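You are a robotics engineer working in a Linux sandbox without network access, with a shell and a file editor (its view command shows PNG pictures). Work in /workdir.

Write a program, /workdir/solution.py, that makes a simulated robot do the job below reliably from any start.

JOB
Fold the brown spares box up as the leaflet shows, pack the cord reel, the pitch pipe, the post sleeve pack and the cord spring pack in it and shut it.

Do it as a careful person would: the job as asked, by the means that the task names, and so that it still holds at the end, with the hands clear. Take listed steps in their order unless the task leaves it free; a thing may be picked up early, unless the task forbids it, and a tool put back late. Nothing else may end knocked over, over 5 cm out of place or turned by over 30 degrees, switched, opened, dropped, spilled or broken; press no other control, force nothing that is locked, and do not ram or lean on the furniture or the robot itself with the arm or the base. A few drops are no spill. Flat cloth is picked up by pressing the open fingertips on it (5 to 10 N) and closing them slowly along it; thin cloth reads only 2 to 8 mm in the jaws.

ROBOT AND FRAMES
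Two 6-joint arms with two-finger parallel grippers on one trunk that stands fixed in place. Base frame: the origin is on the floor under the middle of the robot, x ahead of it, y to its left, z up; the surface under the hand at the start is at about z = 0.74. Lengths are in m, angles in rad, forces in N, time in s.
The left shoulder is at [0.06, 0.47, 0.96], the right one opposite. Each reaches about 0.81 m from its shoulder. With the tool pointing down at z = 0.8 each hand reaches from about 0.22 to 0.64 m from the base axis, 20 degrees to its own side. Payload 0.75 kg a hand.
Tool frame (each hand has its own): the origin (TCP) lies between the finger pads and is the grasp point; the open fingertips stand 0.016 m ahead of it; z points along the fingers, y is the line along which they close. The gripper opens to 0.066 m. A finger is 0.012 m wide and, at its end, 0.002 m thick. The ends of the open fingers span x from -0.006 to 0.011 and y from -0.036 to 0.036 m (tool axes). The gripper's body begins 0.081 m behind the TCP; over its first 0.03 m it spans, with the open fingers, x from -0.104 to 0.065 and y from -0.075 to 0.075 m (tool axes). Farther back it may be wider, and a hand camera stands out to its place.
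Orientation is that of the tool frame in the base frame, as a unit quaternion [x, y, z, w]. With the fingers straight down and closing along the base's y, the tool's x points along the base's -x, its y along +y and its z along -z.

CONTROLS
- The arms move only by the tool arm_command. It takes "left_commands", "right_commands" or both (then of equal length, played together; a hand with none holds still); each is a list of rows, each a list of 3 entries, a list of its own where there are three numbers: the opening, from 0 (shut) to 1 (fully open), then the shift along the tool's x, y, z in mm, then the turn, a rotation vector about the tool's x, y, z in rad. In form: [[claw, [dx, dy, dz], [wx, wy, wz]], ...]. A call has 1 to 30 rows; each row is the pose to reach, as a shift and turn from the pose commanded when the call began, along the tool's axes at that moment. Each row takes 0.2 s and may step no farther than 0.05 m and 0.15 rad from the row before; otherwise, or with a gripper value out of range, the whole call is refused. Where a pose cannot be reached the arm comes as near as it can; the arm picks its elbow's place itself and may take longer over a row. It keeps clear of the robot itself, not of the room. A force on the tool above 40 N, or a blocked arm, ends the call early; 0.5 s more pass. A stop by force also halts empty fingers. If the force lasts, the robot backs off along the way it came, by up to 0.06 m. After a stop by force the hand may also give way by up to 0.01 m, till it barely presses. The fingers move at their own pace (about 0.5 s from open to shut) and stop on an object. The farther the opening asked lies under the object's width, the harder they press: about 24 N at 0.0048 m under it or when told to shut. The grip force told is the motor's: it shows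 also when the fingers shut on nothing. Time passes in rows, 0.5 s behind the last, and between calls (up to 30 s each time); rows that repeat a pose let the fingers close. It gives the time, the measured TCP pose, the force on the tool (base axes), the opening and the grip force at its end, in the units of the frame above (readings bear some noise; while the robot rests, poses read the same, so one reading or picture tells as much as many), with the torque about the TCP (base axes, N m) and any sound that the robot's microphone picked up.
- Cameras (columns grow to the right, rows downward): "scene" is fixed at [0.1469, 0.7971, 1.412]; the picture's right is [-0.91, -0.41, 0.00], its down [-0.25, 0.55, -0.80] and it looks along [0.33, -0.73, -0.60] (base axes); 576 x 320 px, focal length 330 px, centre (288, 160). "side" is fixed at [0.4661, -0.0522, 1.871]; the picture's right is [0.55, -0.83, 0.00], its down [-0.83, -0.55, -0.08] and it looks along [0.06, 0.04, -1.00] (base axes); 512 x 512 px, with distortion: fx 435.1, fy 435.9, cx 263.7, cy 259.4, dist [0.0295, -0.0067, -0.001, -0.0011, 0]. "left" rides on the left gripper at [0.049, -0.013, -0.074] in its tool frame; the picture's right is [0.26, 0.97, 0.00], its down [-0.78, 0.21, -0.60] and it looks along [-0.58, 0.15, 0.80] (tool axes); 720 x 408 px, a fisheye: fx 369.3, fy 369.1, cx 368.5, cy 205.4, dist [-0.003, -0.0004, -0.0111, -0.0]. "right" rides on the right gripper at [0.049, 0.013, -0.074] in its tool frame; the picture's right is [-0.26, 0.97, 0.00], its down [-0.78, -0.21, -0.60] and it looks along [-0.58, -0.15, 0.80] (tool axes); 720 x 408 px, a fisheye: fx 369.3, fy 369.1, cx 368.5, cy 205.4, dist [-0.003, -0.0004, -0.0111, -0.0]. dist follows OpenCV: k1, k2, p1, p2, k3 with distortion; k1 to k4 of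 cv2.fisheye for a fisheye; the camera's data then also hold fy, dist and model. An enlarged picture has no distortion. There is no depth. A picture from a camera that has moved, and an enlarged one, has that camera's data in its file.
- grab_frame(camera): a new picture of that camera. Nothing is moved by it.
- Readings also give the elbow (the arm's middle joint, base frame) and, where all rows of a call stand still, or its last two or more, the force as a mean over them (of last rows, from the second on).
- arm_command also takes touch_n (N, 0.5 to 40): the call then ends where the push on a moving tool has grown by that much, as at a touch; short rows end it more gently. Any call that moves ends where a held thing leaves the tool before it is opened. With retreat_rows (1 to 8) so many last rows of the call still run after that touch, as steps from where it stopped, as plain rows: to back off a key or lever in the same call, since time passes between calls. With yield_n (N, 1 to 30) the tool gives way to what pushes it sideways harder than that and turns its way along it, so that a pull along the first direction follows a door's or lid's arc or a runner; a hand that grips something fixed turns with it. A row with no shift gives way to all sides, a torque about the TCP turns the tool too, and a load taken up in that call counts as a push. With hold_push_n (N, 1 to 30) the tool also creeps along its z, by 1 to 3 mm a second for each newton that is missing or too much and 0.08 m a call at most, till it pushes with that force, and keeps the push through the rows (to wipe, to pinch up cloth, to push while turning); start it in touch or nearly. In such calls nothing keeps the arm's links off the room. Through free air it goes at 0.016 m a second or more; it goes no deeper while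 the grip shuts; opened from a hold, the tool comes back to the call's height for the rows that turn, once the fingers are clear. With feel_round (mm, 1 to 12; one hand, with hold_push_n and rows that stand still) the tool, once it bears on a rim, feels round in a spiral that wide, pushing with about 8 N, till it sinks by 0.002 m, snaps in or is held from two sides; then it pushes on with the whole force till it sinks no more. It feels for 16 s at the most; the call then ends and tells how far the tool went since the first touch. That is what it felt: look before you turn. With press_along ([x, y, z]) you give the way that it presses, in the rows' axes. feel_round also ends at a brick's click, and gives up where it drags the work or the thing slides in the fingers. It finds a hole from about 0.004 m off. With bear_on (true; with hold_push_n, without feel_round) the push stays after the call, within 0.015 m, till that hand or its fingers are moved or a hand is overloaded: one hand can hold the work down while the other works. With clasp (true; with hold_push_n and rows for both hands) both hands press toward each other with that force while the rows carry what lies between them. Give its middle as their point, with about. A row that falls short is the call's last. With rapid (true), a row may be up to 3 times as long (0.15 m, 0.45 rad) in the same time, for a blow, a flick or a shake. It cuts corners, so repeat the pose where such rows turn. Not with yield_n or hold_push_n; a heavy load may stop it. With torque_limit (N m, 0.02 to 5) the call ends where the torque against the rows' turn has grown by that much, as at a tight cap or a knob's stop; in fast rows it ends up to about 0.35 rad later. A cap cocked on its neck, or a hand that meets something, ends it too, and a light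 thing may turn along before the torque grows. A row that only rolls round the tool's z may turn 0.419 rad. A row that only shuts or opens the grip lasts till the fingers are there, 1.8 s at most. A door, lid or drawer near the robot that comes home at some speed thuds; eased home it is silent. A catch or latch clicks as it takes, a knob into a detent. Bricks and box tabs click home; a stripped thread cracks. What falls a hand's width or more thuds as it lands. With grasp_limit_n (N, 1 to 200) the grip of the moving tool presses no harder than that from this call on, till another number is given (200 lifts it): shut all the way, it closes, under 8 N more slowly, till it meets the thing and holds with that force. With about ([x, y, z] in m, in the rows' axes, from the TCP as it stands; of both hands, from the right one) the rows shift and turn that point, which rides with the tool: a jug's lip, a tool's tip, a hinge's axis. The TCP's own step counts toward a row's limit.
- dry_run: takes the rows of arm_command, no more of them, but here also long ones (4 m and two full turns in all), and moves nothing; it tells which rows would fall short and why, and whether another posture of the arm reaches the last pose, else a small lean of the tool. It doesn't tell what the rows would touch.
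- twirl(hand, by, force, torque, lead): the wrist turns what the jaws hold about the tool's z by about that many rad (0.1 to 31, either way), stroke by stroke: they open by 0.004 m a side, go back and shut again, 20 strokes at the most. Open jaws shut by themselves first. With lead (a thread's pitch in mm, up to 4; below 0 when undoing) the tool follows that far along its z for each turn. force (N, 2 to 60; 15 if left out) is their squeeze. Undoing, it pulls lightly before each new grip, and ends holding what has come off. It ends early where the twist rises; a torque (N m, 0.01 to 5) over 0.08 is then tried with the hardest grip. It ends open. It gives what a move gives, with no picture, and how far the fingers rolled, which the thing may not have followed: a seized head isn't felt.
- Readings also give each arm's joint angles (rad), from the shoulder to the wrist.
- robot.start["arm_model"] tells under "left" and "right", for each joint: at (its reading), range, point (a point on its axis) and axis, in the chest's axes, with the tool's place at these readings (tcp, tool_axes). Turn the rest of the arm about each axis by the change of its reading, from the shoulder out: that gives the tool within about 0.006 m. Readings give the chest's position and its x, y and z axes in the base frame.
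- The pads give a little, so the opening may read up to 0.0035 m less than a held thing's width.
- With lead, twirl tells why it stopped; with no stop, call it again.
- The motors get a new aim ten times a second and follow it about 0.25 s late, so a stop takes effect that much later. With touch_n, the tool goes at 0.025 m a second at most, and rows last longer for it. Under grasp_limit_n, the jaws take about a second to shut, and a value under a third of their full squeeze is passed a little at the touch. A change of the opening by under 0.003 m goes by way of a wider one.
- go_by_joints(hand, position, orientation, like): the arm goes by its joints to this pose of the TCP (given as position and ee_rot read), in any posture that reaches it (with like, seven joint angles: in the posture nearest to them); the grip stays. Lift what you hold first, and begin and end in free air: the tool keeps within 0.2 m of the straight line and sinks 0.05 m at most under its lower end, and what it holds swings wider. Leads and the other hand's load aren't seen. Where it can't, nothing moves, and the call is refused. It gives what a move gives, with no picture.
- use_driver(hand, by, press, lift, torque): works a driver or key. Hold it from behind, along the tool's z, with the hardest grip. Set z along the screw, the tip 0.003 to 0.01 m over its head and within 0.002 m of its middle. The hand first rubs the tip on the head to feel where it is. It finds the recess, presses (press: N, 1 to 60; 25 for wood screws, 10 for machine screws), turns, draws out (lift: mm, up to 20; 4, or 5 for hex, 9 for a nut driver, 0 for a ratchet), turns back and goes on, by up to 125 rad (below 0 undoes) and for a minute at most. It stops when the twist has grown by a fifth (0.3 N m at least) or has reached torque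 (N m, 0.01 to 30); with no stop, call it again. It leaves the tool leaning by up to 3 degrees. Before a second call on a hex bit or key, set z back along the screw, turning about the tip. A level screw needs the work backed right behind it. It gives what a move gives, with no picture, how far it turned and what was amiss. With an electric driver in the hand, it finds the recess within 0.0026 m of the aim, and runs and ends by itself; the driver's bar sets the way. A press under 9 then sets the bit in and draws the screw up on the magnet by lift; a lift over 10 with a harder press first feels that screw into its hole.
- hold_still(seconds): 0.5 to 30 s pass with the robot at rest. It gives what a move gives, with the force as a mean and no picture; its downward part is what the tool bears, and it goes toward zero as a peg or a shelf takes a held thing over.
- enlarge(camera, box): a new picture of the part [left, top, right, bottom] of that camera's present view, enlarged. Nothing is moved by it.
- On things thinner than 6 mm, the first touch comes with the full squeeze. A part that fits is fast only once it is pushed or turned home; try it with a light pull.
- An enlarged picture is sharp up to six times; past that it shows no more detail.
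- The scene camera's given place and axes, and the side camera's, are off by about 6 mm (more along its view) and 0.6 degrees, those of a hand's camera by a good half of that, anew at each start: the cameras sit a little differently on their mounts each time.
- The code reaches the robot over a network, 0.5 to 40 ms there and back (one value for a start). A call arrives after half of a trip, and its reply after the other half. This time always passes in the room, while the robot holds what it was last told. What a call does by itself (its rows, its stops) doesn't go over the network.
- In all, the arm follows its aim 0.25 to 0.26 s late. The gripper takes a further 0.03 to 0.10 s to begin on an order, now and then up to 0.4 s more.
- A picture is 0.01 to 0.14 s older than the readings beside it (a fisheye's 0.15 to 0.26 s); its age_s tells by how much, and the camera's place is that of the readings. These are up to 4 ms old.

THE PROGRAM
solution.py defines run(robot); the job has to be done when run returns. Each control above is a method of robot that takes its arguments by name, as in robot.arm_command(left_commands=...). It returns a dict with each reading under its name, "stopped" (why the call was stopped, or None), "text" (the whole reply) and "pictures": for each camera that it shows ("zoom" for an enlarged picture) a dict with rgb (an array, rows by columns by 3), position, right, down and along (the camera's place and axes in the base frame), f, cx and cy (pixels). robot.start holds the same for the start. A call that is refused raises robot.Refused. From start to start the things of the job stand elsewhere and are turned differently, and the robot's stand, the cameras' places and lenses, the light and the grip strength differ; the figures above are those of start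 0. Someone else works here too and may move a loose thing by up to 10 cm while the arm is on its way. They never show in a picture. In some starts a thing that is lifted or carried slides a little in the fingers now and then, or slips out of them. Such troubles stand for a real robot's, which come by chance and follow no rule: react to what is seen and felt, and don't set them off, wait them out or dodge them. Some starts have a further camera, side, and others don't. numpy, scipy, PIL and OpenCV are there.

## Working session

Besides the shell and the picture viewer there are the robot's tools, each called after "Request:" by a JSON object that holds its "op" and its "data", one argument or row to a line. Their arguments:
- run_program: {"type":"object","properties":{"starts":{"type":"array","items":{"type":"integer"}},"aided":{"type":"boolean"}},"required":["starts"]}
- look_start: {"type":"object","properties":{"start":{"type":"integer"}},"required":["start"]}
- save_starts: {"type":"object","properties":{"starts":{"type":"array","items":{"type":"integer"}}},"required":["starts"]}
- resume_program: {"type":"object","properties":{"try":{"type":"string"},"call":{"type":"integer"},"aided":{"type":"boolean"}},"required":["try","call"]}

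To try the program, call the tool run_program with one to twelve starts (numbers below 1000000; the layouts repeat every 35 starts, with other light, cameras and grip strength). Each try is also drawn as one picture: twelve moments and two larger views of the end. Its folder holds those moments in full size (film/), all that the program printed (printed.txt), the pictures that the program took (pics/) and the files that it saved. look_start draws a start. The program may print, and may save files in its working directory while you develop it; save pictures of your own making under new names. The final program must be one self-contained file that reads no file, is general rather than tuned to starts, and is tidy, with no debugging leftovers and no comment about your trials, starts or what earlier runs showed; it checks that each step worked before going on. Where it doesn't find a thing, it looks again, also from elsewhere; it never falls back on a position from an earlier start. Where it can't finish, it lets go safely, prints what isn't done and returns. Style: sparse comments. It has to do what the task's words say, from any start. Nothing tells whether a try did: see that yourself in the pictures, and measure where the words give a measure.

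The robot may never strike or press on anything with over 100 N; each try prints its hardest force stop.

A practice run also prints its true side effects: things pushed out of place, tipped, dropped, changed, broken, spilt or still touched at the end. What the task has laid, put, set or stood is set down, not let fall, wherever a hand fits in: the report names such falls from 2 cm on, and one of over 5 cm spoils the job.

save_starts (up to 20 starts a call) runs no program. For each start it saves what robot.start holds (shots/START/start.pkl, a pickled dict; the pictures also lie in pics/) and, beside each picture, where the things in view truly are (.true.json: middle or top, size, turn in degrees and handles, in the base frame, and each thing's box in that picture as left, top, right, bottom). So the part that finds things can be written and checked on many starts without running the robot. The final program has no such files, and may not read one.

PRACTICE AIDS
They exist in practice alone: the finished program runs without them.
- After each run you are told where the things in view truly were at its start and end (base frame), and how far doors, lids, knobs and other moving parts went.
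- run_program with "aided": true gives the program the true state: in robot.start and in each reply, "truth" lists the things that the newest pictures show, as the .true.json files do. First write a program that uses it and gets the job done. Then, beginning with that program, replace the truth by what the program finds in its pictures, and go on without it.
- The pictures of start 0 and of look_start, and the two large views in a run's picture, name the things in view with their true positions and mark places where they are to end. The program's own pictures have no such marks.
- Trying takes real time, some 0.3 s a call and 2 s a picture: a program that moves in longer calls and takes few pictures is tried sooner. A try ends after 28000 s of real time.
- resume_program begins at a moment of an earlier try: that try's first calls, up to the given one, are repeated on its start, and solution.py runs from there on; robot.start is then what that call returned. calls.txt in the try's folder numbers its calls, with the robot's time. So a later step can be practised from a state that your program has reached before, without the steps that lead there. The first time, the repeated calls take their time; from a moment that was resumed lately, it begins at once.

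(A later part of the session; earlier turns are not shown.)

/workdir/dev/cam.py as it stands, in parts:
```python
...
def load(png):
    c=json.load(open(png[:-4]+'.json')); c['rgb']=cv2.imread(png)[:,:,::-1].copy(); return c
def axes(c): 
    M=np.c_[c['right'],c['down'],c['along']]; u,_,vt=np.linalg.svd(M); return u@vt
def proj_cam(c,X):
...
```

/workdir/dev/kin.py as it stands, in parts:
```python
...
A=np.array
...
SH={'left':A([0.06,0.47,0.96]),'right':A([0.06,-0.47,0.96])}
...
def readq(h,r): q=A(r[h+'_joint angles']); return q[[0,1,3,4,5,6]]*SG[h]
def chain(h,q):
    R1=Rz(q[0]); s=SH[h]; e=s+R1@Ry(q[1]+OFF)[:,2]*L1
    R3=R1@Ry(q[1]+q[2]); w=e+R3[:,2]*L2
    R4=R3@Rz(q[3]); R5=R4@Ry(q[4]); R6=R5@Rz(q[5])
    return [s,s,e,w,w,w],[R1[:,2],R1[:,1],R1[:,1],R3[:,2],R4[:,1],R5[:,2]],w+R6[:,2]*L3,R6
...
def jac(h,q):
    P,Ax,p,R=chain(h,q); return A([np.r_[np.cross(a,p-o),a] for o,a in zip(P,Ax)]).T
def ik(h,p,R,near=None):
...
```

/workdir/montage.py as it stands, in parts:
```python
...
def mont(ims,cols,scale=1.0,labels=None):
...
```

Request:
{"op": "run_program", "data": {
  "starts": [5,3],
  "aided": true
}}

```text
start 5: the program ran to its end; ended at 137 s after 98 calls; force stops 0; side effects: none; picture: runs/008_start5/film.png
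truly, at the start (base frame, m): brown spares box middle [0.419, 0.119, 0.741], turned -172.0 degrees; cord reel middle [0.348, 0.378, 0.751], turned 176.0 degrees; brown spares box inside top [0.419, 0.117, 0.743], turned -172.0 degrees; pitch pipe middle [0.539, 0.362, 0.749], turned -23.0 degrees; post sleeve pack middle [0.317, -0.304, 0.75], turned -81.0 degrees; cord spring pack middle [0.388, -0.306, 0.749], turned -107.0 degrees; brown spares box right lid wing middle [0.34, -0.117, 0.741], turned to 0.0 degrees (shut 90.0, open 0.0); brown spares box right back ear middle [0.314, -0.009, 0.741], turned to 0.0 degrees (shut 90.0, open 0.0); brown spares box lid middle [0.45, -0.098, 0.741], turned to 0.0 degrees (shut 90.0, open 0.0); brown spares box back wall middle [0.435, 0.008, 0.741], turned to -0.0 degrees (shut 90.0, open 0.0); brown spares box front wall middle [0.403, 0.23, 0.741], turned to -0.0 degrees (shut 90.0, open 0.0); brown spares box wall top middle [0.398, 0.259, 0.741], turned to -0.0 degrees (shut 90.0, open 0.0); brown spares box right front ear middle [0.282, 0.213, 0.741], turned to -0.0 degrees (shut 90.0, open 0.0); brown spares box inner wall middle [0.394, 0.287, 0.741], turned to -0.0 degrees (shut 90.0, open 0.0); brown spares box lid flap middle [0.465, -0.199, 0.741], turned to 0.0 degrees (shut 90.0, open 0.0); brown spares box right side middle [0.298, 0.102, 0.741], turned to 0.0 degrees (shut 90.0, open 0.0)
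truly, at the end (base frame, m): brown spares box middle [0.419, 0.119, 0.741], turned -172.0 degrees; cord reel middle [0.348, 0.378, 0.751], turned 176.0 degrees; brown spares box inside top [0.419, 0.117, 0.743], turned -172.0 degrees; pitch pipe middle [0.539, 0.362, 0.749], turned -23.0 degrees; post sleeve pack middle [0.317, -0.304, 0.75], turned -81.0 degrees; cord spring pack middle [0.388, -0.306, 0.749], turned -107.0 degrees; brown spares box right side middle [0.298, 0.102, 0.741], turned to 0.0 degrees (shut 90.0, open 0.0); brown spares box right lid wing middle [0.34, -0.117, 0.741], turned to 0.0 degrees (shut 90.0, open 0.0); brown spares box right front ear middle [0.282, 0.213, 0.741], turned to -0.0 degrees (shut 90.0, open 0.0); brown spares box lid flap middle [0.465, -0.199, 0.741], turned to 0.0 degrees (shut 90.0, open 0.0); brown spares box lid middle [0.45, -0.098, 0.741], turned to 0.0 degrees (shut 90.0, open 0.0); brown spares box front wall middle [0.403, 0.23, 0.741], turned to -0.0 degrees (shut 90.0, open 0.0); brown spares box right back ear middle [0.314, -0.009, 0.741], turned to 0.0 degrees (shut 90.0, open 0.0); brown spares box wall top middle [0.398, 0.259, 0.741], turned to -0.0 degrees (shut 90.0, open 0.0); brown spares box inner wall middle [0.394, 0.287, 0.741], turned to -0.0 degrees (shut 90.0, open 0.0); brown spares box back wall middle [0.435, 0.008, 0.741], turned to -0.0 degrees (shut 90.0, open 0.0)
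truly, parts that move: brown spares box right lid wing turns from 90 (shut) to 0 (open) degrees: 0 at the start, 0 to 0 on the way, 0 at the end; brown spares box right back ear turns from 90 (shut) to 0 (open) degrees: 0 at the start, 0 to 0 on the way, 0 at the end; brown spares box lid turns from 90 (shut) to 0 (open) degrees: 0 at the start, 0 to 0 on the way, 0 at the end; brown spares box back wall turns from 90 (shut) to 0 (open) degrees: -0 at the start, -0 to -0 on the way, -0 at the end; brown spares box front wall turns from 90 (shut) to 0 (open) degrees: -0 at the start, -0 to -0 on the way, -0 at the end; brown spares box wall top turns from 90 (shut) to 0 (open) degrees: -0 at the start, -0 to -0 on the way, -0 at the end; brown spares box right front ear turns from 90 (shut) to 0 (open) degrees: -0 at the start, -0 to -0 on the way, -0 at the end; brown spares box inner wall turns from 90 (shut) to 0 (open) degrees: -0 at the start, -0 to -0 on the way, -0 at the end

start 3: the program ran to its end; ended at 138 s after 98 calls; force stops 0; side effects: none; picture: runs/008_start3/film.png
truly, at the start (base frame, m): brown spares box middle [0.437, 0.072, 0.741], turned -179.0 degrees; cord reel middle [0.495, 0.335, 0.751], turned -145.0 degrees; brown spares box inside top [0.437, 0.07, 0.743], turned -179.0 degrees; pitch pipe middle [0.378, 0.354, 0.749], turned 3.0 degrees; post sleeve pack middle [0.333, -0.351, 0.75], turned 123.0 degrees; cord spring pack middle [0.474, -0.427, 0.749], turned -156.0 degrees; brown spares box right lid wing middle [0.33, -0.153, 0.741], turned to 0.0 degrees (shut 90.0, open 0.0); brown spares box right back ear middle [0.318, -0.042, 0.741], turned to 0.0 degrees (shut 90.0, open 0.0); brown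 spares box lid middle [0.442, -0.147, 0.741], turned to 0.0 degrees (shut 90.0, open 0.0); brown spares box back wall middle [0.44, -0.04, 0.741], turned to -0.0 degrees (shut 90.0, open 0.0); brown spares box right front ear middle [0.313, 0.182, 0.741], turned to -0.0 degrees (shut 90.0, open 0.0); brown spares box front wall middle [0.435, 0.184, 0.741], turned to -0.0 degrees (shut 90.0, open 0.0); brown spares box wall top middle [0.434, 0.213, 0.741], turned to -0.0 degrees (shut 90.0, open 0.0); brown spares box inner wall middle [0.434, 0.241, 0.741], turned to -0.0 degrees (shut 90.0, open 0.0); brown spares box lid flap middle [0.444, -0.25, 0.741], turned to 0.0 degrees (shut 90.0, open 0.0); brown spares box right side middle [0.315, 0.069, 0.741], turned to 0.0 degrees (shut 90.0, open 0.0)
truly, at the end (base frame, m): brown spares box middle [0.437, 0.072, 0.741], turned -179.0 degrees; cord reel middle [0.495, 0.335, 0.751], turned -145.0 degrees; brown spares box inside top [0.437, 0.07, 0.743], turned -179.0 degrees; pitch pipe middle [0.378, 0.354, 0.749], turned 3.0 degrees; post sleeve pack middle [0.333, -0.351, 0.75], turned 123.0 degrees; cord spring pack middle [0.474, -0.427, 0.749], turned -156.0 degrees; brown spares box right lid wing middle [0.33, -0.153, 0.741], turned to 0.0 degrees (shut 90.0, open 0.0); brown spares box right front ear middle [0.313, 0.182, 0.741], turned to -0.0 degrees (shut 90.0, open 0.0); brown spares box right side middle [0.315, 0.069, 0.741], turned to 0.0 degrees (shut 90.0, open 0.0); brown spares box lid middle [0.442, -0.147, 0.741], turned to 0.0 degrees (shut 90.0, open 0.0); brown spares box lid flap middle [0.444, -0.25, 0.741], turned to 0.0 degrees (shut 90.0, open 0.0); brown spares box right back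 ear middle [0.318, -0.042, 0.741], turned to 0.0 degrees (shut 90.0, open 0.0); brown spares box back wall middle [0.44, -0.04, 0.741], turned to -0.0 degrees (shut 90.0, open 0.0); brown spares box front wall middle [0.435, 0.184, 0.741], turned to -0.0 degrees (shut 90.0, open 0.0); brown spares box wall top middle [0.434, 0.213, 0.741], turned to -0.0 degrees (shut 90.0, open 0.0); brown spares box inner wall middle [0.434, 0.241, 0.741], turned to -0.0 degrees (shut 90.0, open 0.0)
truly, parts that move: brown spares box right lid wing turns from 90 (shut) to 0 (open) degrees: 0 at the start, 0 to 0 on the way, 0 at the end; brown spares box right back ear turns from 90 (shut) to 0 (open) degrees: 0 at the start, 0 to 0 on the way, 0 at the end; brown spares box lid turns from 90 (shut) to 0 (open) degrees: 0 at the start, 0 to 0 on the way, 0 at the end; brown spares box back wall turns from 90 (shut) to 0 (open) degrees: -0 at the start, -0 to -0 on the way, -0 at the end; brown spares box right front ear turns from 90 (shut) to 0 (open) degrees: -0 at the start, -0 to -0 on the way, -0 at the end; brown spares box front wall turns from 90 (shut) to 0 (open) degrees: -0 at the start, -0 to -0 on the way, -0 at the end; brown spares box wall top turns from 90 (shut) to 0 (open) degrees: -0 at the start, -0 to -0 on the way, -0 at the end; brown spares box inner wall turns from 90 (shut) to 0 (open) degrees: -0 at the start, -0 to -0 on the way, -0 at the end
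```

```bash
cd /workdir; python3 - <<'E'
import sys; sys.path.insert(0,'/workdir/dev')
from kin import *
import pickle,cv2
np.set_printoptions(precision=3,suppress=True,linewidth=160)
img=np.full((4*260,6*300,3),255,np.uint8); row=0
for s in (5,3):
    D=pickle.load(open(f'/workdir/runs/008_start{s}/data.pkl','rb'))
    for h in SH:
        E=[];T=[];Q=[]
        for kind,cmd,r,pic in D:
            q=readq(h,r); qc=ik(h,*cmd[h],near=q)
            tau=-jac(h,q).T@np.r_[r[h+'_contact_force'],r[h+'_ft_torque']]
            E.append(qc-q);T.append(tau);Q.append(q)
        E=A(E);T=A(T)
        print(s,h)
        for j in range(6):
            k=np.polyfit(E[:,j],T[:,j],1); res=T[:,j]-np.polyval(k,E[:,j])
            print(' j',j,'kp %.1f off %.3f res %.3f'%(k[0],k[1],res.std()),'err range',np.percentile(E[:,j],[0,10,50,90,100]),'tau',np.percentile(T[:,j],[0,10,90,100]))
            for e,t in zip(E[:,j],T[:,j]): cv2.circle(img,(int(j*300+150+e*5000),int(row*260+130-t/np.abs(T[:,j]).max()*120)),2,(0,0,0),-1)
            cv2.rectangle(img,(j*300,row*260),(j*300+300,row*260+260),(0,0,255)); cv2.drawMarker(img,(j*300+150,row*260+130),(255,0,0))
        row+=1
cv2.imwrite('/workdir/v/p.png',cv2.resize(img,None,fx=0.7,fy=0.7,interpolation=cv2.INTER_AREA))
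E
```

```text
5 left
 j 0 kp 49.9 off 0.191 res 0.437 err range [-0.006 -0.003 -0.     0.004  0.007] tau [-0.849 -0.341  0.832  1.165]
 j 1 kp 16.9 off -0.224 res 0.625 err range [-0.028 -0.021  0.005  0.011  0.014] tau [-2.057 -1.017  0.75   1.095]
 j 2 kp 244.8 off -0.663 res 0.828 err range [-0.015 -0.007 -0.002  0.009  0.011] tau [-2.898 -2.443  1.891  2.341]
 j 3 kp -0.7 off -0.057 res 0.182 err range [-0.02  -0.006  0.002  0.008  0.011] tau [-0.437 -0.294  0.128  0.438]
 j 4 kp -40.1 off -0.371 res 1.019 err range [-0.012 -0.008 -0.002  0.003  0.008] tau [-1.728 -1.496  1.181  1.348]
 j 5 kp -1.1 off -0.007 res 0.029 err range [-0.014 -0.008 -0.002  0.005  0.018] tau [-0.057 -0.045  0.035  0.077]
5 right
 j 0 kp 51.1 off -0.015 res 0.490 err range [-0.007 -0.004  0.001  0.004  0.007] tau [-1.088 -0.624  0.62   1.273]
 j 1 kp 23.2 off -0.405 res 1.005 err range [-0.03  -0.02  -0.005  0.017  0.019] tau [-2.749 -1.935  0.801  1.88 ]
 j 2 kp 237.1 off 0.150 res 1.233 err range [-0.018 -0.012 -0.003  0.01   0.014] tau [-3.548 -2.896  2.594  3.508]
 j 3 kp -6.5 off -0.011 res 0.256 err range [-0.033 -0.016 -0.007  0.004  0.011] tau [-0.624 -0.328  0.409  0.498]
 j 4 kp -48.5 off -0.063 res 1.176 err range [-0.012 -0.008 -0.001  0.005  0.011] tau [-2.268 -1.585  1.568  2.485]
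 j 5 kp -0.1 off -0.000 res 0.030 err range [-0.014 -0.005  0.004  0.015  0.036] tau [-0.053 -0.044  0.034  0.063]
3 left
 j 0 kp 62.6 off 0.180 res 0.536 err range [-0.006 -0.004 -0.     0.003  0.005] tau [-0.643 -0.464  0.771  1.763]
 j 1 kp 15.6 off -0.292 res 0.706 err range [-0.028 -0.023  0.001  0.012  0.016] tau [-2.185 -1.292  0.76   1.227]
 j 2 kp 232.4 off -0.868 res 1.236 err range [-0.014 -0.008 -0.     0.011  0.016] tau [-3.646 -2.909  2.277  2.813]
 j 3 kp -1.0 off -0.084 res 0.231 err range [-0.014 -0.005  0.001  0.006  0.018] tau [-0.605 -0.36   0.198  0.344]
 j 4 kp 16.9 off -0.281 res 1.222 err range [-0.013 -0.008 -0.001  0.005  0.013] tau [-2.057 -1.683  1.353  2.061]
 j 5 kp 0.0 off 0.000 res 0.028 err range [-0.017 -0.01  -0.002  0.007  0.015] tau [-0.067 -0.039  0.033  0.061]
3 right
 j 0 kp 19.7 off -0.029 res 0.425 err range [-0.009 -0.004  0.     0.004  0.007] tau [-0.854 -0.574  0.635  1.082]
 j 1 kp 24.6 off -0.252 res 0.885 err range [-0.032 -0.025 -0.008  0.014  0.017] tau [-2.141 -1.793  0.863  1.772]
 j 2 kp 201.0 off -0.517 res 1.201 err range [-0.012 -0.008  0.002  0.013  0.014] tau [-3.383 -2.674  2.451  3.281]
 j 3 kp -5.9 off 0.002 res 0.234 err range [-0.014 -0.01  -0.005  0.005  0.017] tau [-0.407 -0.303  0.377  0.478]
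 j 4 kp -64.0 off -0.104 res 1.077 err range [-0.013 -0.009 -0.003  0.003  0.011] tau [-2.207 -1.537  1.487  2.269]
 j 5 kp -0.4 off 0.003 res 0.032 err range [-0.021 -0.005  0.003  0.009  0.016] tau [-0.083 -0.036  0.046  0.069]
```

View /workdir/v/p.png

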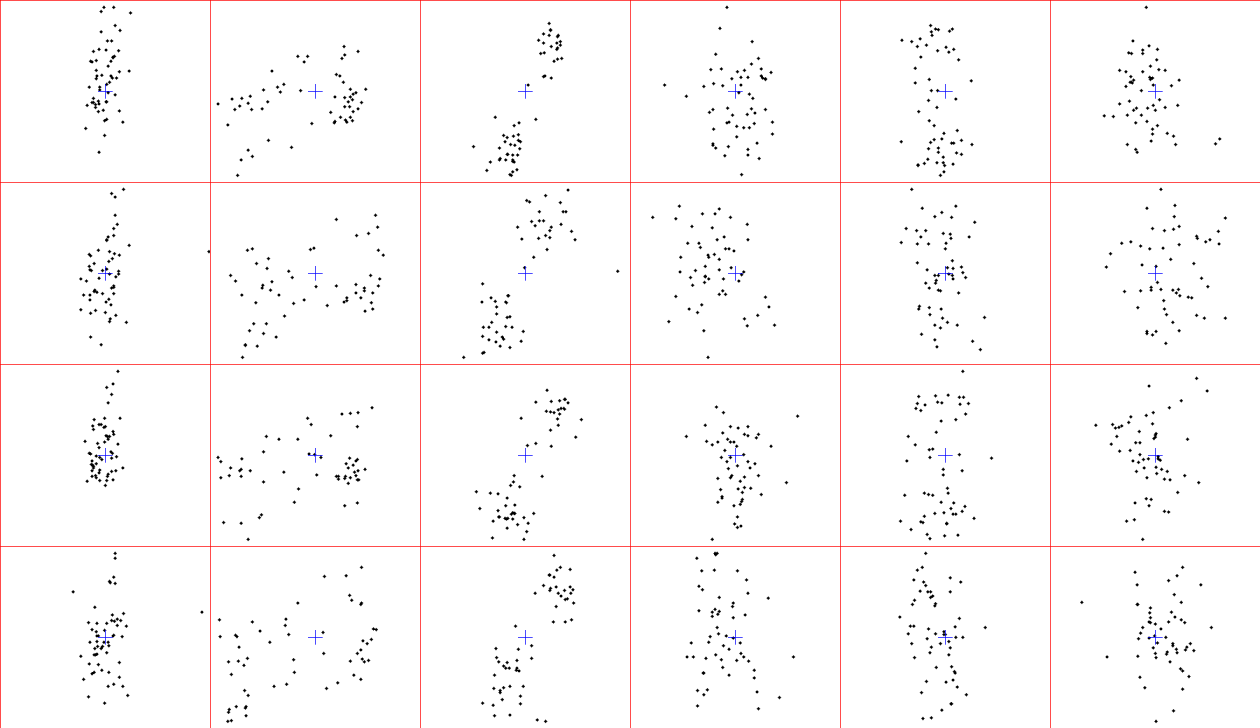

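```bash
cd /workdir; cat > dev/fit0.py <<'E'
import numpy as np, cv2
from cam import *
from scipy.optimize import least_squares
from scipy.spatial.transform import Rotation as Rot
from scipy.ndimage import map_coordinates
HALF=[(0,-193.3),(35.8,-193.3),(37.9,-196.1),(68.8,-196.1),(70.8,-193.3),(90.7,-193.3),(93.6,-137.8),(97.8,-137.8),(99.7,-142.3),(135.4,-142.3),(145.3,-122.3),(145.3,-83.4),(147.3,-83.4),(147.3,83.4),(145.3,83.4),(145.3,121.5),(135.4,141.2),(99.7,141.2),(96.2,137.8),(92,138.5),(92.3,144),(100.1,145.2),(109,151.2),(117.2,160.5),(126.1,173.9),(134.5,190.6),(134.5,276.5),(92,293.3),(92,300.3),(86.6,300.3),(75,342.5),(0,342.5)]
OUT=A(HALF+[(-x,y) for x,y in HALF[::-1]])*1e-3
def samples(step=0.006):
    P=[];N=[]
    for a,b in zip(OUT[:-1],OUT[1:]):
        L=np.linalg.norm(b-a)
        if L<0.009: continue
        n=int(L/step+0.5); t=(b-a)/L
        for k in range(n): P.append(a+(b-a)*(k+0.5)/n); N.append([t[1],-t[0]])
    return A(P),A(N)
SP,SN=samples()
def feat(rgb):
    f=cv2.GaussianBlur(rgb.astype(np.float32),(0,0),0.6)
    return f
def fit_cam(c,ctr,yaw,dbg=None):
    f=feat(c['rgb']); Bm=Rot.from_rotvec([0,0,yaw]).as_matrix()
    P=np.c_[SP,np.zeros(len(SP))]@Bm.T+[ctr[0],ctr[1],0.743]; Nn=np.c_[SN,np.zeros(len(SP))]@Bm.T
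    R0=axes(c); p0=A(c['position']); x=np.zeros(6)
    pr=lambda x,P:proj_cam(c,(P-p0-x[:3])@(Rot.from_rotvec(x[3:]).as_matrix()@R0))
    H,W=f.shape[:2]
    chroma=np.log((f[...,0]+3)/(f[...,1]+3)); bright=f.max(2)
    for rng in (45,35,25,15,8,5,4):
        uv=pr(x,P); t=pr(x,P+np.cross([0,0,1],Nn)*0.001)-uv; t/=np.linalg.norm(t,axis=1)[:,None]; n=np.c_[t[:,1],-t[:,0]]
        n*=np.sign(np.sum(n*(pr(x,P+Nn*0.001)-uv),1))[:,None]
        s=np.arange(-rng-8,rng+8.1,0.5); Q=uv[:,None]+n[:,None]*s[None,:,None]
        g=lambda im:map_coordinates(im,[Q[...,1],Q[...,0]],order=1,cval=np.nan)
        ch=g(chroma); br=g(bright); r=g(f[...,0])
        k=np.arange(16,len(s)-16)
        sc=(r[:,k-2]-r[:,k+2])*((ch[:,k-6]>0.08)&(br[:,k-6]>70)&(ch[:,k+14]<-0.1)&(br[:,k+14]>45))
        sc=np.nan_to_num(sc); j=sc.argmax(1); ok=(sc.max(1)>12)&(j>0)&(j<len(k)-1)
        if ok.sum()<25: return None
        i=np.where(ok)[0]; a,b_,c_=sc[i,j[i]-1],sc[i,j[i]],sc[i,j[i]+1]
        d=s[k][j[i]]+0.25*(a-c_)/(a-2*b_+c_-1e-9)
        tg=uv[i]+n[i]*d[:,None]
        res=lambda x:np.r_[np.sum((pr(x,P[i])-tg)*n[i],1),x[:3]/0.03,x[3:]/0.15]
        o=least_squares(res,x,loss='cauchy',f_scale=max(0.6,rng/6)); x=o.x
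    cov=np.linalg.inv(o.jac.T@o.jac)*0.25
    if dbg is not None:
        im=c['rgb'][:,:,::-1].copy()
        for u in pr(x,P): cv2.circle(im,tuple(np.int32(np.clip(u,-9,9999)*8)),8,(255,0,0),-1,cv2.LINE_AA,3)
        for u in tg: cv2.circle(im,tuple(np.int32(u*8)),8,(0,0,255),-1,cv2.LINE_AA,3)
        dbg.append(im)
    return p0+x[:3],Rot.from_rotvec(x[3:]).as_matrix()@R0,x,np.sqrt(np.diag(cov)),ok.sum(),np.median(np.abs(o.fun[:-6]))
E
python3 - <<'E'
import sys; sys.path.insert(0,'/workdir/dev'); sys.path.insert(0,'/workdir')
from kin import *
from fit0 import *
import pickle,montage
np.set_printoptions(precision=1,suppress=True,linewidth=170)
dbg=[];out=[]
for s,ctr,yaw in ((5,(0.4192,0.119),-172.0),(3,(0.437,0.072),-178.8)):
    D=pickle.load(open(f'/workdir/runs/008_start{s}/data.pkl','rb'))
    for h in SH:
        for kind,cmd,r,pic in D:
            if kind: continue
            c=pic[h]; o=fit_cam(c,ctr,np.radians(yaw),dbg)
            if o is None: continue
            p,R,x,sd,n,m=o; tcp=A(r[h+'_position']); Rt=Rot.from_quat(r[h+'_ee_rot']).as_matrix(); dR=Rot.from_rotvec(x[3:]).as_matrix()
            dp=p+dR@(tcp-c['position'])-tcp
            q=readq(h,r); dq=np.linalg.solve(jac(h,q),np.r_[dp,x[3:]])
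            print(s,h[0],'dp',dp*1000,'rot',np.degrees(x[3:]),'tool',np.degrees(Rt.T@x[3:]),'dq',np.degrees(dq),'sd',sd[:3]*1000,n,'%.2f'%m)
            out.append((s,h,q,dp,x[3:],sd,n,m))
pickle.dump(out,open('/workdir/v/cal.pkl','wb'))
cv2.imwrite('/workdir/v/m.png',montage.mont(dbg[:20:2][:9],3,0.8))
E
```

```text
5 l dp [5.1 8.2 6.2] rot [-1.1 -0.4 -1.4] tool [ 0.5 -1.2  1.3] dq [ 1.7 -0.2 -0.5 -1.1  2.   2.9] sd [0.6 0.3 0.3] 127 0.13
5 l dp [0.6 6.7 6.8] rot [ 0.3  0.8 -1. ] tool [0.5 0.7 0.9] dq [ 1.  -1.2  0.2 -1.5  1.6  3.1] sd [0.5 0.6 0.4] 124 0.13
5 l dp [7.4 5.8 6.8] rot [-1.4  0.  -1.4] tool [ 0.4 -1.4  1.5] dq [ 1.6  0.4 -1.5 -0.9  2.4  2.6] sd [0.5 0.3 0.2] 135 0.11
5 l dp [-4.2  5.8  3.7] rot [ 1.1  0.8 -1.1] tool [-0.8  0.4  1.5] dq [ 0.1 -1.1  0.6 -0.8  1.3  2.2] sd [0.9 1.  1. ] 117 0.13
5 l dp [-4.9  7.2  7.5] rot [ 1.2  1.  -0.6] tool [-0.4  1.   1.3] dq [ 0.3 -2.1  0.6 -2.5  1.4  4.2] sd [1.5 1.7 3. ] 41 0.11
5 l dp [-0.1  6.1  6.9] rot [ 0.1  0.7 -1.2] tool [0.4 0.7 1.2] dq [ 1.  -1.2  0.1 -0.9  1.5  2.8] sd [0.4 0.5 0.4] 128 0.10
5 l dp [-3.8  3.8  8.4] rot [ 0.5  0.9 -1. ] tool [-0.5  0.9  1. ] dq [ 0.3 -1.5  0.1 -1.2  2.2  2.4] sd [1.6 1.2 2.2] 55 0.14
5 l dp [5.9 6.8 6.9] rot [-1.3  0.2 -1.2] tool [ 0.7 -1.   1.2] dq [ 1.8 -0.3 -0.6 -0.9  2.1  2.9] sd [0.4 0.7 0.1] 123 0.08
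5 l dp [0.7 6.1 7.2] rot [-0.6 -0.2 -1.3] tool [ 0.8 -0.3  1.2] dq [ 1.4 -0.9 -0.2 -1.1  1.7  2.9] sd [0.4 0.3 0.5] 127 0.16
5 l dp [-1.1  2.9  6.8] rot [ 0.9  1.2 -1. ] tool [-1.3  0.6  1.1] dq [ 0.4 -0.5 -0.9 -1.2  2.6  2.5] sd [0.8 0.7 0.7] 109 0.17
5 l dp [4.1 4.1 7.3] rot [-0.8  0.5 -1.4] tool [ 0.8 -0.9  1.2] dq [ 1.5 -0.3 -1.1 -1.2  2.2  3.2] sd [0.4 0.2 0.1] 162 0.12
5 l dp [5.5 4.8 6.9] rot [-0.9  0.7 -1.6] tool [ 0.8 -1.1  1.4] dq [ 1.5  0.1 -1.4 -1.2  2.3  3.1] sd [0.6 0.3 0.2] 140 0.10
5 l dp [-0.6  5.8  6.2] rot [-0.1  0.9 -1.5] tool [0.9 0.4 1.4] dq [ 0.9 -1.   0.1 -1.3  1.2  3.1] sd [0.6 0.6 0.3] 125 0.17
5 l dp [5.1 6.8 6. ] rot [-0.3  0.4 -1.2] tool [ 0.7 -0.5  1. ] dq [ 1.9 -0.7 -0.3 -1.4  2.2  3.6] sd [0.3 0.4 0.3] 137 0.10
5 r dp [4.5 0.2 3.8] rot [ 1.2 -0.9 -1.6] tool [ 1.4 -1.4  0.8] dq [-0.5 -0.6  0.5  2.1 -1.  -1.2] sd [0.2 0.1 0.2] 207 0.13
5 r dp [4.  1.5 3.4] rot [ 1.1 -1.  -1.3] tool [ 0.8 -1.7  0.6] dq [-0.4 -0.6  0.3  1.7 -0.8 -0.8] sd [0.3 0.3 0.4] 155 0.17
5 r dp [0.2 2.  3.6] rot [ 2.2 -0.2 -0.2] tool [ 1. -2. -0.] dq [-0.5 -0.8  1.2  1.9 -1.4 -1.1] sd [0.5 0.3 0.2] 157 0.12
5 r dp [-3.6 -2.8 -0.4] rot [-0.2  1.6 -1. ] tool [0.9 1.6 0.7] dq [-0.3 -0.3 -0.1  2.6  0.7 -1.6] sd [0.3 0.4 1.2] 72 0.09
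5 r dp [3.4 1.5 4.2] rot [ 1.2 -0.8 -1.3] tool [ 0.8 -1.7  0.7] dq [-0.4 -0.7  0.2  1.5 -0.7 -0.4] sd [0.3 0.2 0.4] 218 0.12
5 r dp [-4.5 -0.5  1.5] rot [ 1.2  0.9 -0.3] tool [-0.6  1.3  0.4] dq [-0.4 -0.8  1.   1.7 -0.1 -0.7] sd [2.3 1.4 2.4] 51 0.05
5 r dp [ 3.6 37.3 21.5] rot [-9.9  4.6 -5.8] tool [5.9 9.3 5.4] dq [  5.7   9.  -21.8  -9.4  21.   16.6] sd [3.3 2.3 1.5] 50 0.50
5 r dp [-0.8 -3.4  2.3] rot [ 0.5  0.1 -1.1] tool [ 0.  -0.3  1.2] dq [-0.2 -0.7  0.8 -0.  -0.3  1. ] sd [0.7 0.5 0.8] 118 0.12
5 r dp [-3.2 -4.9  0.2] rot [-0.   1.1 -1.3] tool [0.6 1.2 1.1] dq [-0.1 -0.6  0.4  2.5  0.6 -1.3] sd [1.2 1.5 1.9] 67 0.07
5 r dp [-2.2 -2.6  0.4] rot [-0.   1.3 -0.9] tool [-0.   1.4  0.8] dq [-0.3 -0.4 -0.1  2.2  0.6 -1.3] sd [0.2 0.3 0.3] 101 0.13
5 r dp [-1.2  0.4  1.4] rot [ 1.1  0.8 -0.5] tool [-1.2  0.5  0.5] dq [-0.5 -0.3  0.1  1.6  0.2 -0.9] sd [0.4 0.3 0.3] 95 0.10
5 r dp [-2.  -2.   0.8] rot [-0.   1.2 -1. ] tool [0.2 1.2 1. ] dq [-0.3 -0.3 -0.2  2.3  0.7 -1.3] sd [0.1 0.3 0.2] 123 0.13
5 r dp [-0.6  2.4  2.2] rot [ 1.3  0.3 -0.5] tool [-0.5 -1.2  0.6] dq [-0.2 -0.3  0.1  1.4 -0.4 -0.4] sd [0.3 0.2 0.3] 176 0.10
3 l dp [4.5 2.6 5.5] rot [-0.7  0.7  2.2] tool [-0.8 -0.6 -2.2] dq [ 0.6 -0.4 -0.1 -0.5 -0.1 -1.7] sd [0.6 0.3 0.4] 129 0.16
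3 l dp [0.4 0.4 3.8] rot [-1.3  1.   2.3] tool [ 1.  -0.1 -2.6] dq [ 0.6 -0.5 -0.1 -2.   0.4 -0.4] sd [0.3 0.4 0.4] 128 0.19
3 l dp [ 4.8 -0.8  4.8] rot [-0.6  0.6  2.1] tool [-0.9 -0.8 -1.9] dq [ 0.4 -0.1 -0.5 -0.8 -0.1 -1.5] sd [0.5 0.3 0.2] 142 0.18
3 l dp [-4.7  1.5  1.1] rot [-2.1  1.1  1.5] tool [ 0.7  1.6 -2.1] dq [ 0.4 -1.2  1.  -2.1 -0.9 -0.5] sd [0.9 1.4 1.5] 102 0.15
3 l dp [-6.3  2.3  3.9] rot [-1.8  1.3  1.9] tool [ 1.   1.4 -2.3] dq [ 0.3 -1.7  0.5 -3.6  0.1  1.3] sd [2.5 2.1 3. ] 41 0.12
3 l dp [ 0.  -0.3  4.1] rot [-1.3  1.1  2.1] tool [ 1.5  0.3 -2.3] dq [ 0.8 -0.5 -0.3 -2.1  0.6 -0.2] sd [0.2 0.3 0.4] 144 0.22
3 l dp [-2.1  1.9  2.8] rot [-2.1  0.9  2.1] tool [ 1.4  1.2 -2.5] dq [ 1.  -1.   0.8 -3.1 -0.6  0.9] sd [1.  0.7 1.8] 56 0.24
3 l dp [ 5.1 -0.1  3.8] rot [-0.6  0.6  2.3] tool [-0.3 -1.  -2.2] dq [ 0.6 -0.1 -0.5 -0.8  0.2 -1.4] sd [0.4 0.5 0.2] 146 0.17
3 l dp [1.2 3.4 4.8] rot [-1.   0.4  2.2] tool [ 0.1 -0.8 -2.4] dq [ 0.8 -0.7  0.3 -0.9  0.2 -1.2] sd [0.6 0.2 0.7] 121 0.18
3 l dp [-3.3 -1.7  3.9] rot [-1.7  1.3  2.2] tool [ 0.3  1.9 -2.4] dq [ 0.4 -0.7  0.1 -2.4  0.1 -0.5] sd [0.6 0.6 0.7] 105 0.19
3 l dp [ 3.6 -1.3  3.5] rot [-0.9  0.3  2.2] tool [-0.3 -0.9 -2.3] dq [ 0.5 -0.  -0.6 -1.   0.3 -1.3] sd [0.3 0.1 0.2] 208 0.21
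3 l dp [ 2.6 -3.   4.2] rot [-0.8  0.4  2. ] tool [-0.5 -0.9 -2. ] dq [ 0.2  0.  -0.7 -0.8  0.1 -1.6] sd [0.8 0.8 0.2] 143 0.20
3 l dp [-1.   0.2  3.6] rot [-1.4  0.6  1.9] tool [ 1.1 -0.3 -2.1] dq [ 0.5 -0.6  0.1 -1.5  0.1 -0.8] sd [0.6 0.4 0.3] 116 0.14
3 l dp [ 3.1 -3.1  4.7] rot [-0.7  0.7  2.5] tool [-0.6 -0.4 -2.6] dq [ 0.  -0.2 -0.7  0.1  0.1 -2.8] sd [0.4 0.5 0.4] 138 0.17
3 r dp [-2.1  1.7  0.2] rot [ 1.9 -1.  -0.7] tool [ 1. -2. -0.] dq [-0.1 -0.6  1.8  4.3 -1.7 -4. ] sd [0.3 0.2 0.2] 157 0.17
3 r dp [-1.5  4.8  2. ] rot [ 2.2 -1.1 -0.6] tool [ 0.2 -2.5 -0.2] dq [-0.  -0.7  1.4  3.7 -1.3 -3. ] sd [0.2 0.2 0.3] 164 0.17
3 r dp [-6.8  0.2 -0.5] rot [2.9 0.3 1.2] tool [ 0.4 -2.8 -1.2] dq [-0.6 -1.8  3.9  3.1 -2.5 -3.2] sd [0.5 0.2 0.2] 151 0.19
3 r dp [-0.8  2.7 -5.2] rot [0.9 1.3 0.5] tool [-0.5  1.6 -0. ] dq [-0.3  0.4 -0.2  2.1 -1.1 -1.8] sd [2.2 1.8 0.8] 47 0.04
3 r dp [-2.2  4.3 -6.5] rot [0.5 1.8 0.2] tool [-0.2  1.9 -0.1] dq [-0.3  1.  -0.8  2.3 -0.9 -2. ] sd [0.2 0.3 0.4] 78 0.21
3 r dp [-2.1  4.9  2.3] rot [ 2.3 -1.  -0.4] tool [ 0.1 -2.5 -0.3] dq [ 0.1 -0.8  1.3  3.6 -1.4 -2.9] sd [0.2 0.1 0.3] 225 0.14
3 r dp [ 0.9  7.7 -3.5] rot [2.8 0.3 0.9] tool [-2.3  1.7 -0.7] dq [-0.4  0.4  0.1  2.9 -1.8 -2.4] sd [0.9 0.7 0.4] 73 0.06
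3 r dp [-5.3  7.2 -1.2] rot [2.6 0.4 0.8] tool [-2.4 -1.2 -0.5] dq [ 0.  -0.6  1.6  2.9 -2.  -1.9] sd [1.  0.8 0.8] 76 0.11
3 r dp [-1.3  5.6 -0. ] rot [ 1.5 -0.2  0. ] tool [-1.3 -0.7  0.5] dq [ 0.3  0.1  0.3  1.8 -1.5 -0.8] sd [0.5 0.4 0.4] 134 0.10
3 r dp [-2.7  3.1 -6. ] rot [ 0.4  1.6 -0. ] tool [-0.6  1.5  0.3] dq [-0.   0.7 -0.6  2.6 -0.7 -1.8] sd [0.7 1.2 0.9] 90 0.20
3 r dp [-5.1  4.5 -6.6] rot [0.6 1.8 0.5] tool [-1.3  1.4 -0.1] dq [ 0.1  0.7 -0.2  2.3 -1.2 -1.5] sd [0.2 0.3 0.3] 119 0.20
3 r dp [-3.7  9.3 -2.9] rot [2.7 0.8 0.7] tool [-2.8  0.1 -0.6] dq [ 0.1  0.1  0.4  3.1 -1.7 -2.2] sd [0.3 0.7 0.4] 84 0.13
3 r dp [-4.2  5.8 -5. ] rot [0.8 1.4 0.4] tool [-1.2  1.2  0.1] dq [ 0.1  0.8 -0.4  2.1 -1.1 -1.3] sd [0.1 0.2 0.2] 142 0.18
3 r dp [-8.4  3.9 -3.4] rot [2.2 1.2 0.7] tool [-1.6 -2.  -0.4] dq [ 0.  -0.6  1.7  3.  -1.9 -2.1] sd [0.3 0.2 0.3] 151 0.13
```

View /workdir/v/m.png

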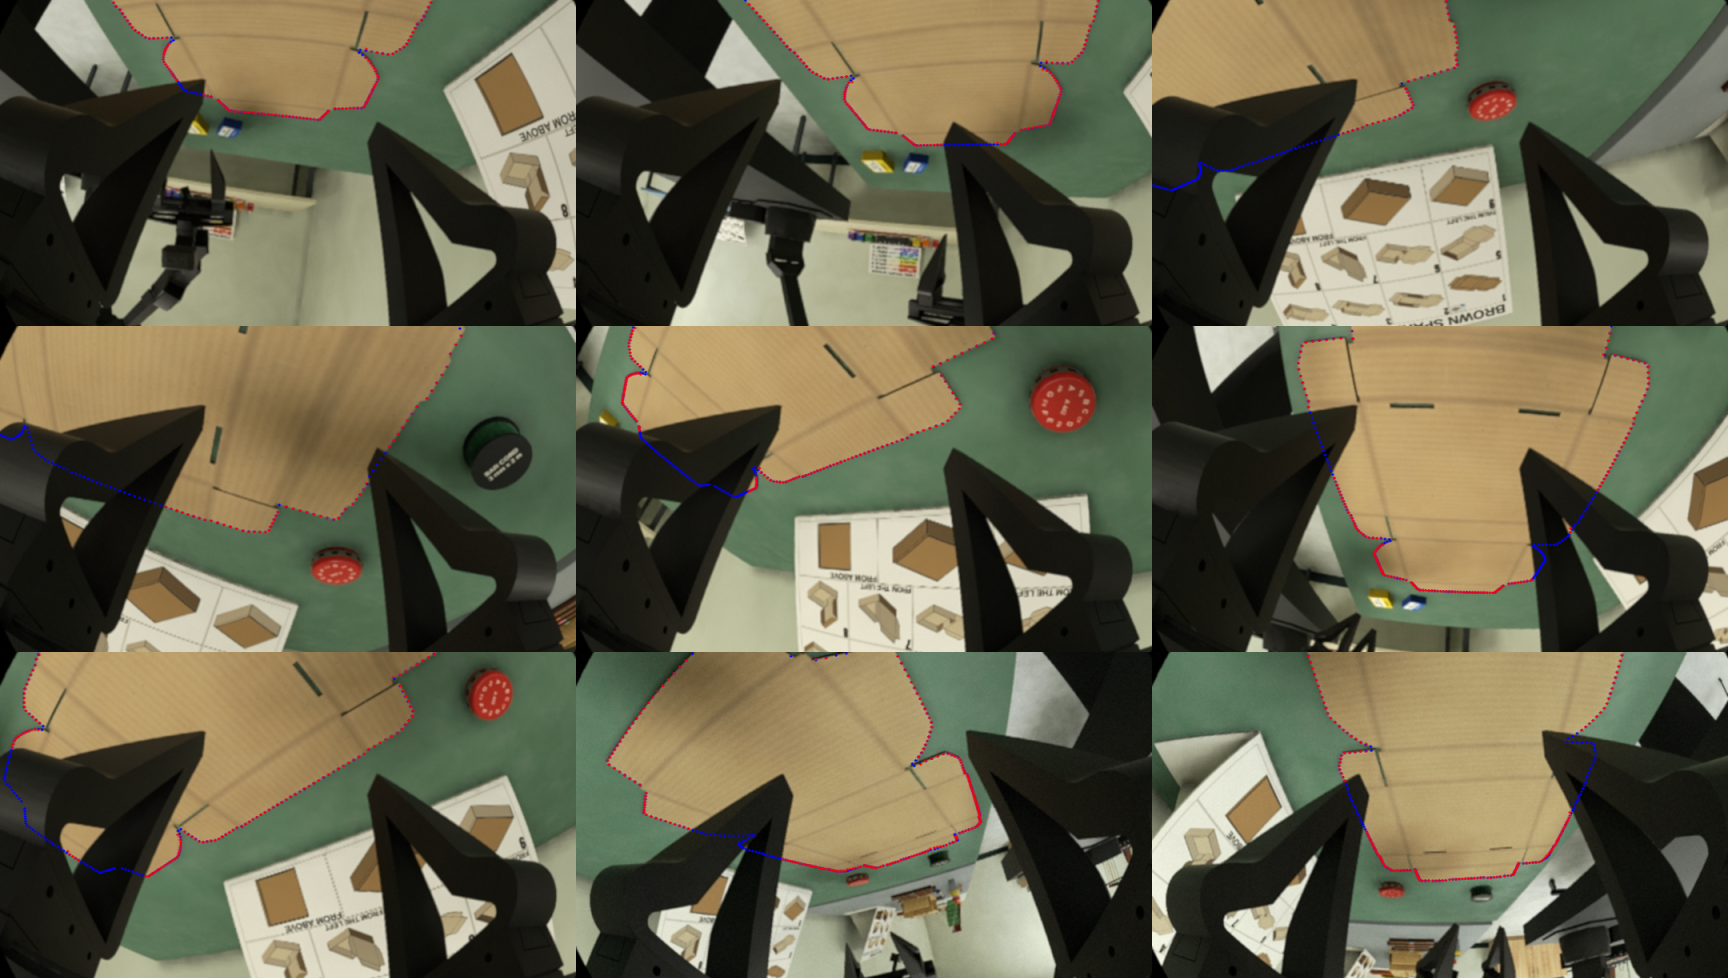

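```bash
cd /workdir; cat > dev/calfit.py <<'E'
import sys; sys.path.insert(0,'/workdir/dev')
from kin import *
import pickle
np.set_printoptions(precision=2,suppress=True,linewidth=170)
out=pickle.load(open('/workdir/v/cal.pkl','rb'))
def skew(v): return A([[0,-v[2],v[1]],[v[2],0,-v[0]],[-v[1],v[0],0]])
def design(h,q,terms):
    P,Ax,p,R=chain(h,q); J=jac(h,q); cols=[]; pr=[]
    cols.append(J); pr+=[0.03]*6
    if 'cam' in terms:
        c=R@A([0.049,0,-0.074])
        cols.append(np.block([[R,skew(c)@R],[np.zeros((3,3)),R]])); pr+=[0.003]*3+[0.006]*3
    if 'grav' in terms:
        m=[(P[2],0.8),((P[2]+P[3])/2,0.9),(P[3],0.3),(P[3]+R[:,2]*0.1-R[:,0]*0.015,0.7)]
        tau=[sum(Ax[j]@np.cross(x-P[j],[0,0,-9.81*k]) for x,k in m[(0,0,1,3,3,3)[j]:]) for j in range(6)]
        cols.append((J*tau)[:,1:5]); pr+=[0.01,0.01,0.05,0.05]
    if 'base' in terms:
        cols.append(np.block([[np.eye(3),-skew(p-P[0])],[np.zeros((3,3)),np.eye(3)]])); pr+=[0.003]*3+[0.01]*3
    if 'gain' in terms:
        cols.append(J*(q-A([0,0.5,1.4,0,1,0]))); pr+=[0.02]*6
    return np.hstack(cols),A(pr)
for terms in ([],['cam'],['cam','grav'],['cam','base'],['cam','gain'],['cam','grav','base'],['cam','grav','base','gain']):
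  print(terms)
  for s in (5,3):
    for h in SH:
        D=[o for o in out if o[0]==s and o[1]==h and o[7]<0.3 and o[6]>70]
        X=[];Y=[]
        w=A([1/0.0007]*3+[1/0.003]*3)
        for o in D:
            M,pr=design(h,o[2],terms); X.append(M*w[:,None]); Y.append(np.r_[o[3],o[4]]*w)
        sol=lambda idx:np.linalg.lstsq(np.vstack([X[i] for i in idx]+[np.diag(1/pr)]),np.r_[np.concatenate([Y[i] for i in idx]),np.zeros(len(pr))],rcond=None)[0]
        x=sol(range(len(D))); res=A([(Y[i]-X[i]@sol([k for k in range(len(D)) if k!=i]))/w for i in range(len(D))])
        print('  ',s,h[0],'LOO mm',res[:,:3].std(0)*1000,'deg',np.degrees(res[:,3:].std(0)), (x*1000).round(0) if terms in(['cam','grav'],) else '')
E
python3 dev/calfit.py
```

```text
[]
   5 l LOO mm [3.57 2.19 1.73] deg [0.18 0.3  0.24] 
   5 r LOO mm [1.27 0.88 0.55] deg [0.3  0.31 0.11] 
   3 l LOO mm [2.11 1.66 0.88] deg [0.37 0.28 0.17] 
   3 r LOO mm [3.61 3.34 1.05] deg [0.26 0.19 0.15] 
['cam']
   5 l LOO mm [0.74 1.06 0.62] deg [0.11 0.17 0.15] 
   5 r LOO mm [0.6  0.8  0.47] deg [0.07 0.11 0.08] 
   3 l LOO mm [0.65 1.46 0.59] deg [0.09 0.16 0.11] 
   3 r LOO mm [0.74 0.82 0.48] deg [0.11 0.07 0.12] 
['cam', 'grav']
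   5 l LOO mm [0.74 1.09 0.66] deg [0.12 0.18 0.15] [ 13.   8.  -9. -19.  15.  45.   2.   2.  -8.   1.  -4.   1.  -0.   0.  -4.  -5.]
   5 r LOO mm [0.62 0.79 0.42] deg [0.09 0.11 0.08] [ -8.  -5.  -2.  36.  -8. -19.  -0.  -0.  -2.  11.  -0.  -1.   0.   2.   3.   2.]
   3 l LOO mm [0.6  1.42 0.65] deg [0.08 0.19 0.12] [  5.  -5.  -5. -27. -10. -17.  -0.   2.  -3.   1.   7.  -1.   0.   2.   4.  -1.]
   3 r LOO mm [0.56 0.63 0.55] deg [0.14 0.1  0.11] [-11.  -3.  -6.  49. -16. -44.   1.   6.   3.  -5.  -5.  -3.  -0.   4.   8.  -4.]
['cam', 'base']
   5 l LOO mm [0.7  0.8  0.58] deg [0.08 0.16 0.12] 
   5 r LOO mm [0.72 0.34 0.26] deg [0.06 0.09 0.08] 
   3 l LOO mm [0.78 1.07 0.63] deg [0.1  0.18 0.12] 
   3 r LOO mm [0.5  0.32 0.3 ] deg [0.07 0.08 0.11] 
['cam', 'gain']
   5 l LOO mm [0.73 0.81 0.62] deg [0.11 0.18 0.17] 
   5 r LOO mm [0.67 0.73 0.37] deg [0.07 0.14 0.08] 
   3 l LOO mm [0.81 1.33 0.65] deg [0.07 0.18 0.14] 
   3 r LOO mm [0.3  0.43 0.44] deg [0.13 0.13 0.11] 
['cam', 'grav', 'base']
   5 l LOO mm [0.66 0.77 0.58] deg [0.09 0.18 0.13] 
   5 r LOO mm [0.68 0.32 0.3 ] deg [0.08 0.1  0.08] 
   3 l LOO mm [0.74 1.06 0.69] deg [0.11 0.2  0.13] 
   3 r LOO mm [0.48 0.29 0.33] deg [0.08 0.08 0.11] 
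['cam', 'grav', 'base', 'gain']
   5 l LOO mm [0.66 0.79 0.6 ] deg [0.09 0.17 0.14] 
   5 r LOO mm [0.59 0.39 0.33] deg [0.08 0.13 0.08] 
   3 l LOO mm [0.72 1.08 0.67] deg [0.1  0.19 0.14] 
   3 r LOO mm [0.29 0.33 0.35] deg [0.08 0.08 0.11] 
```

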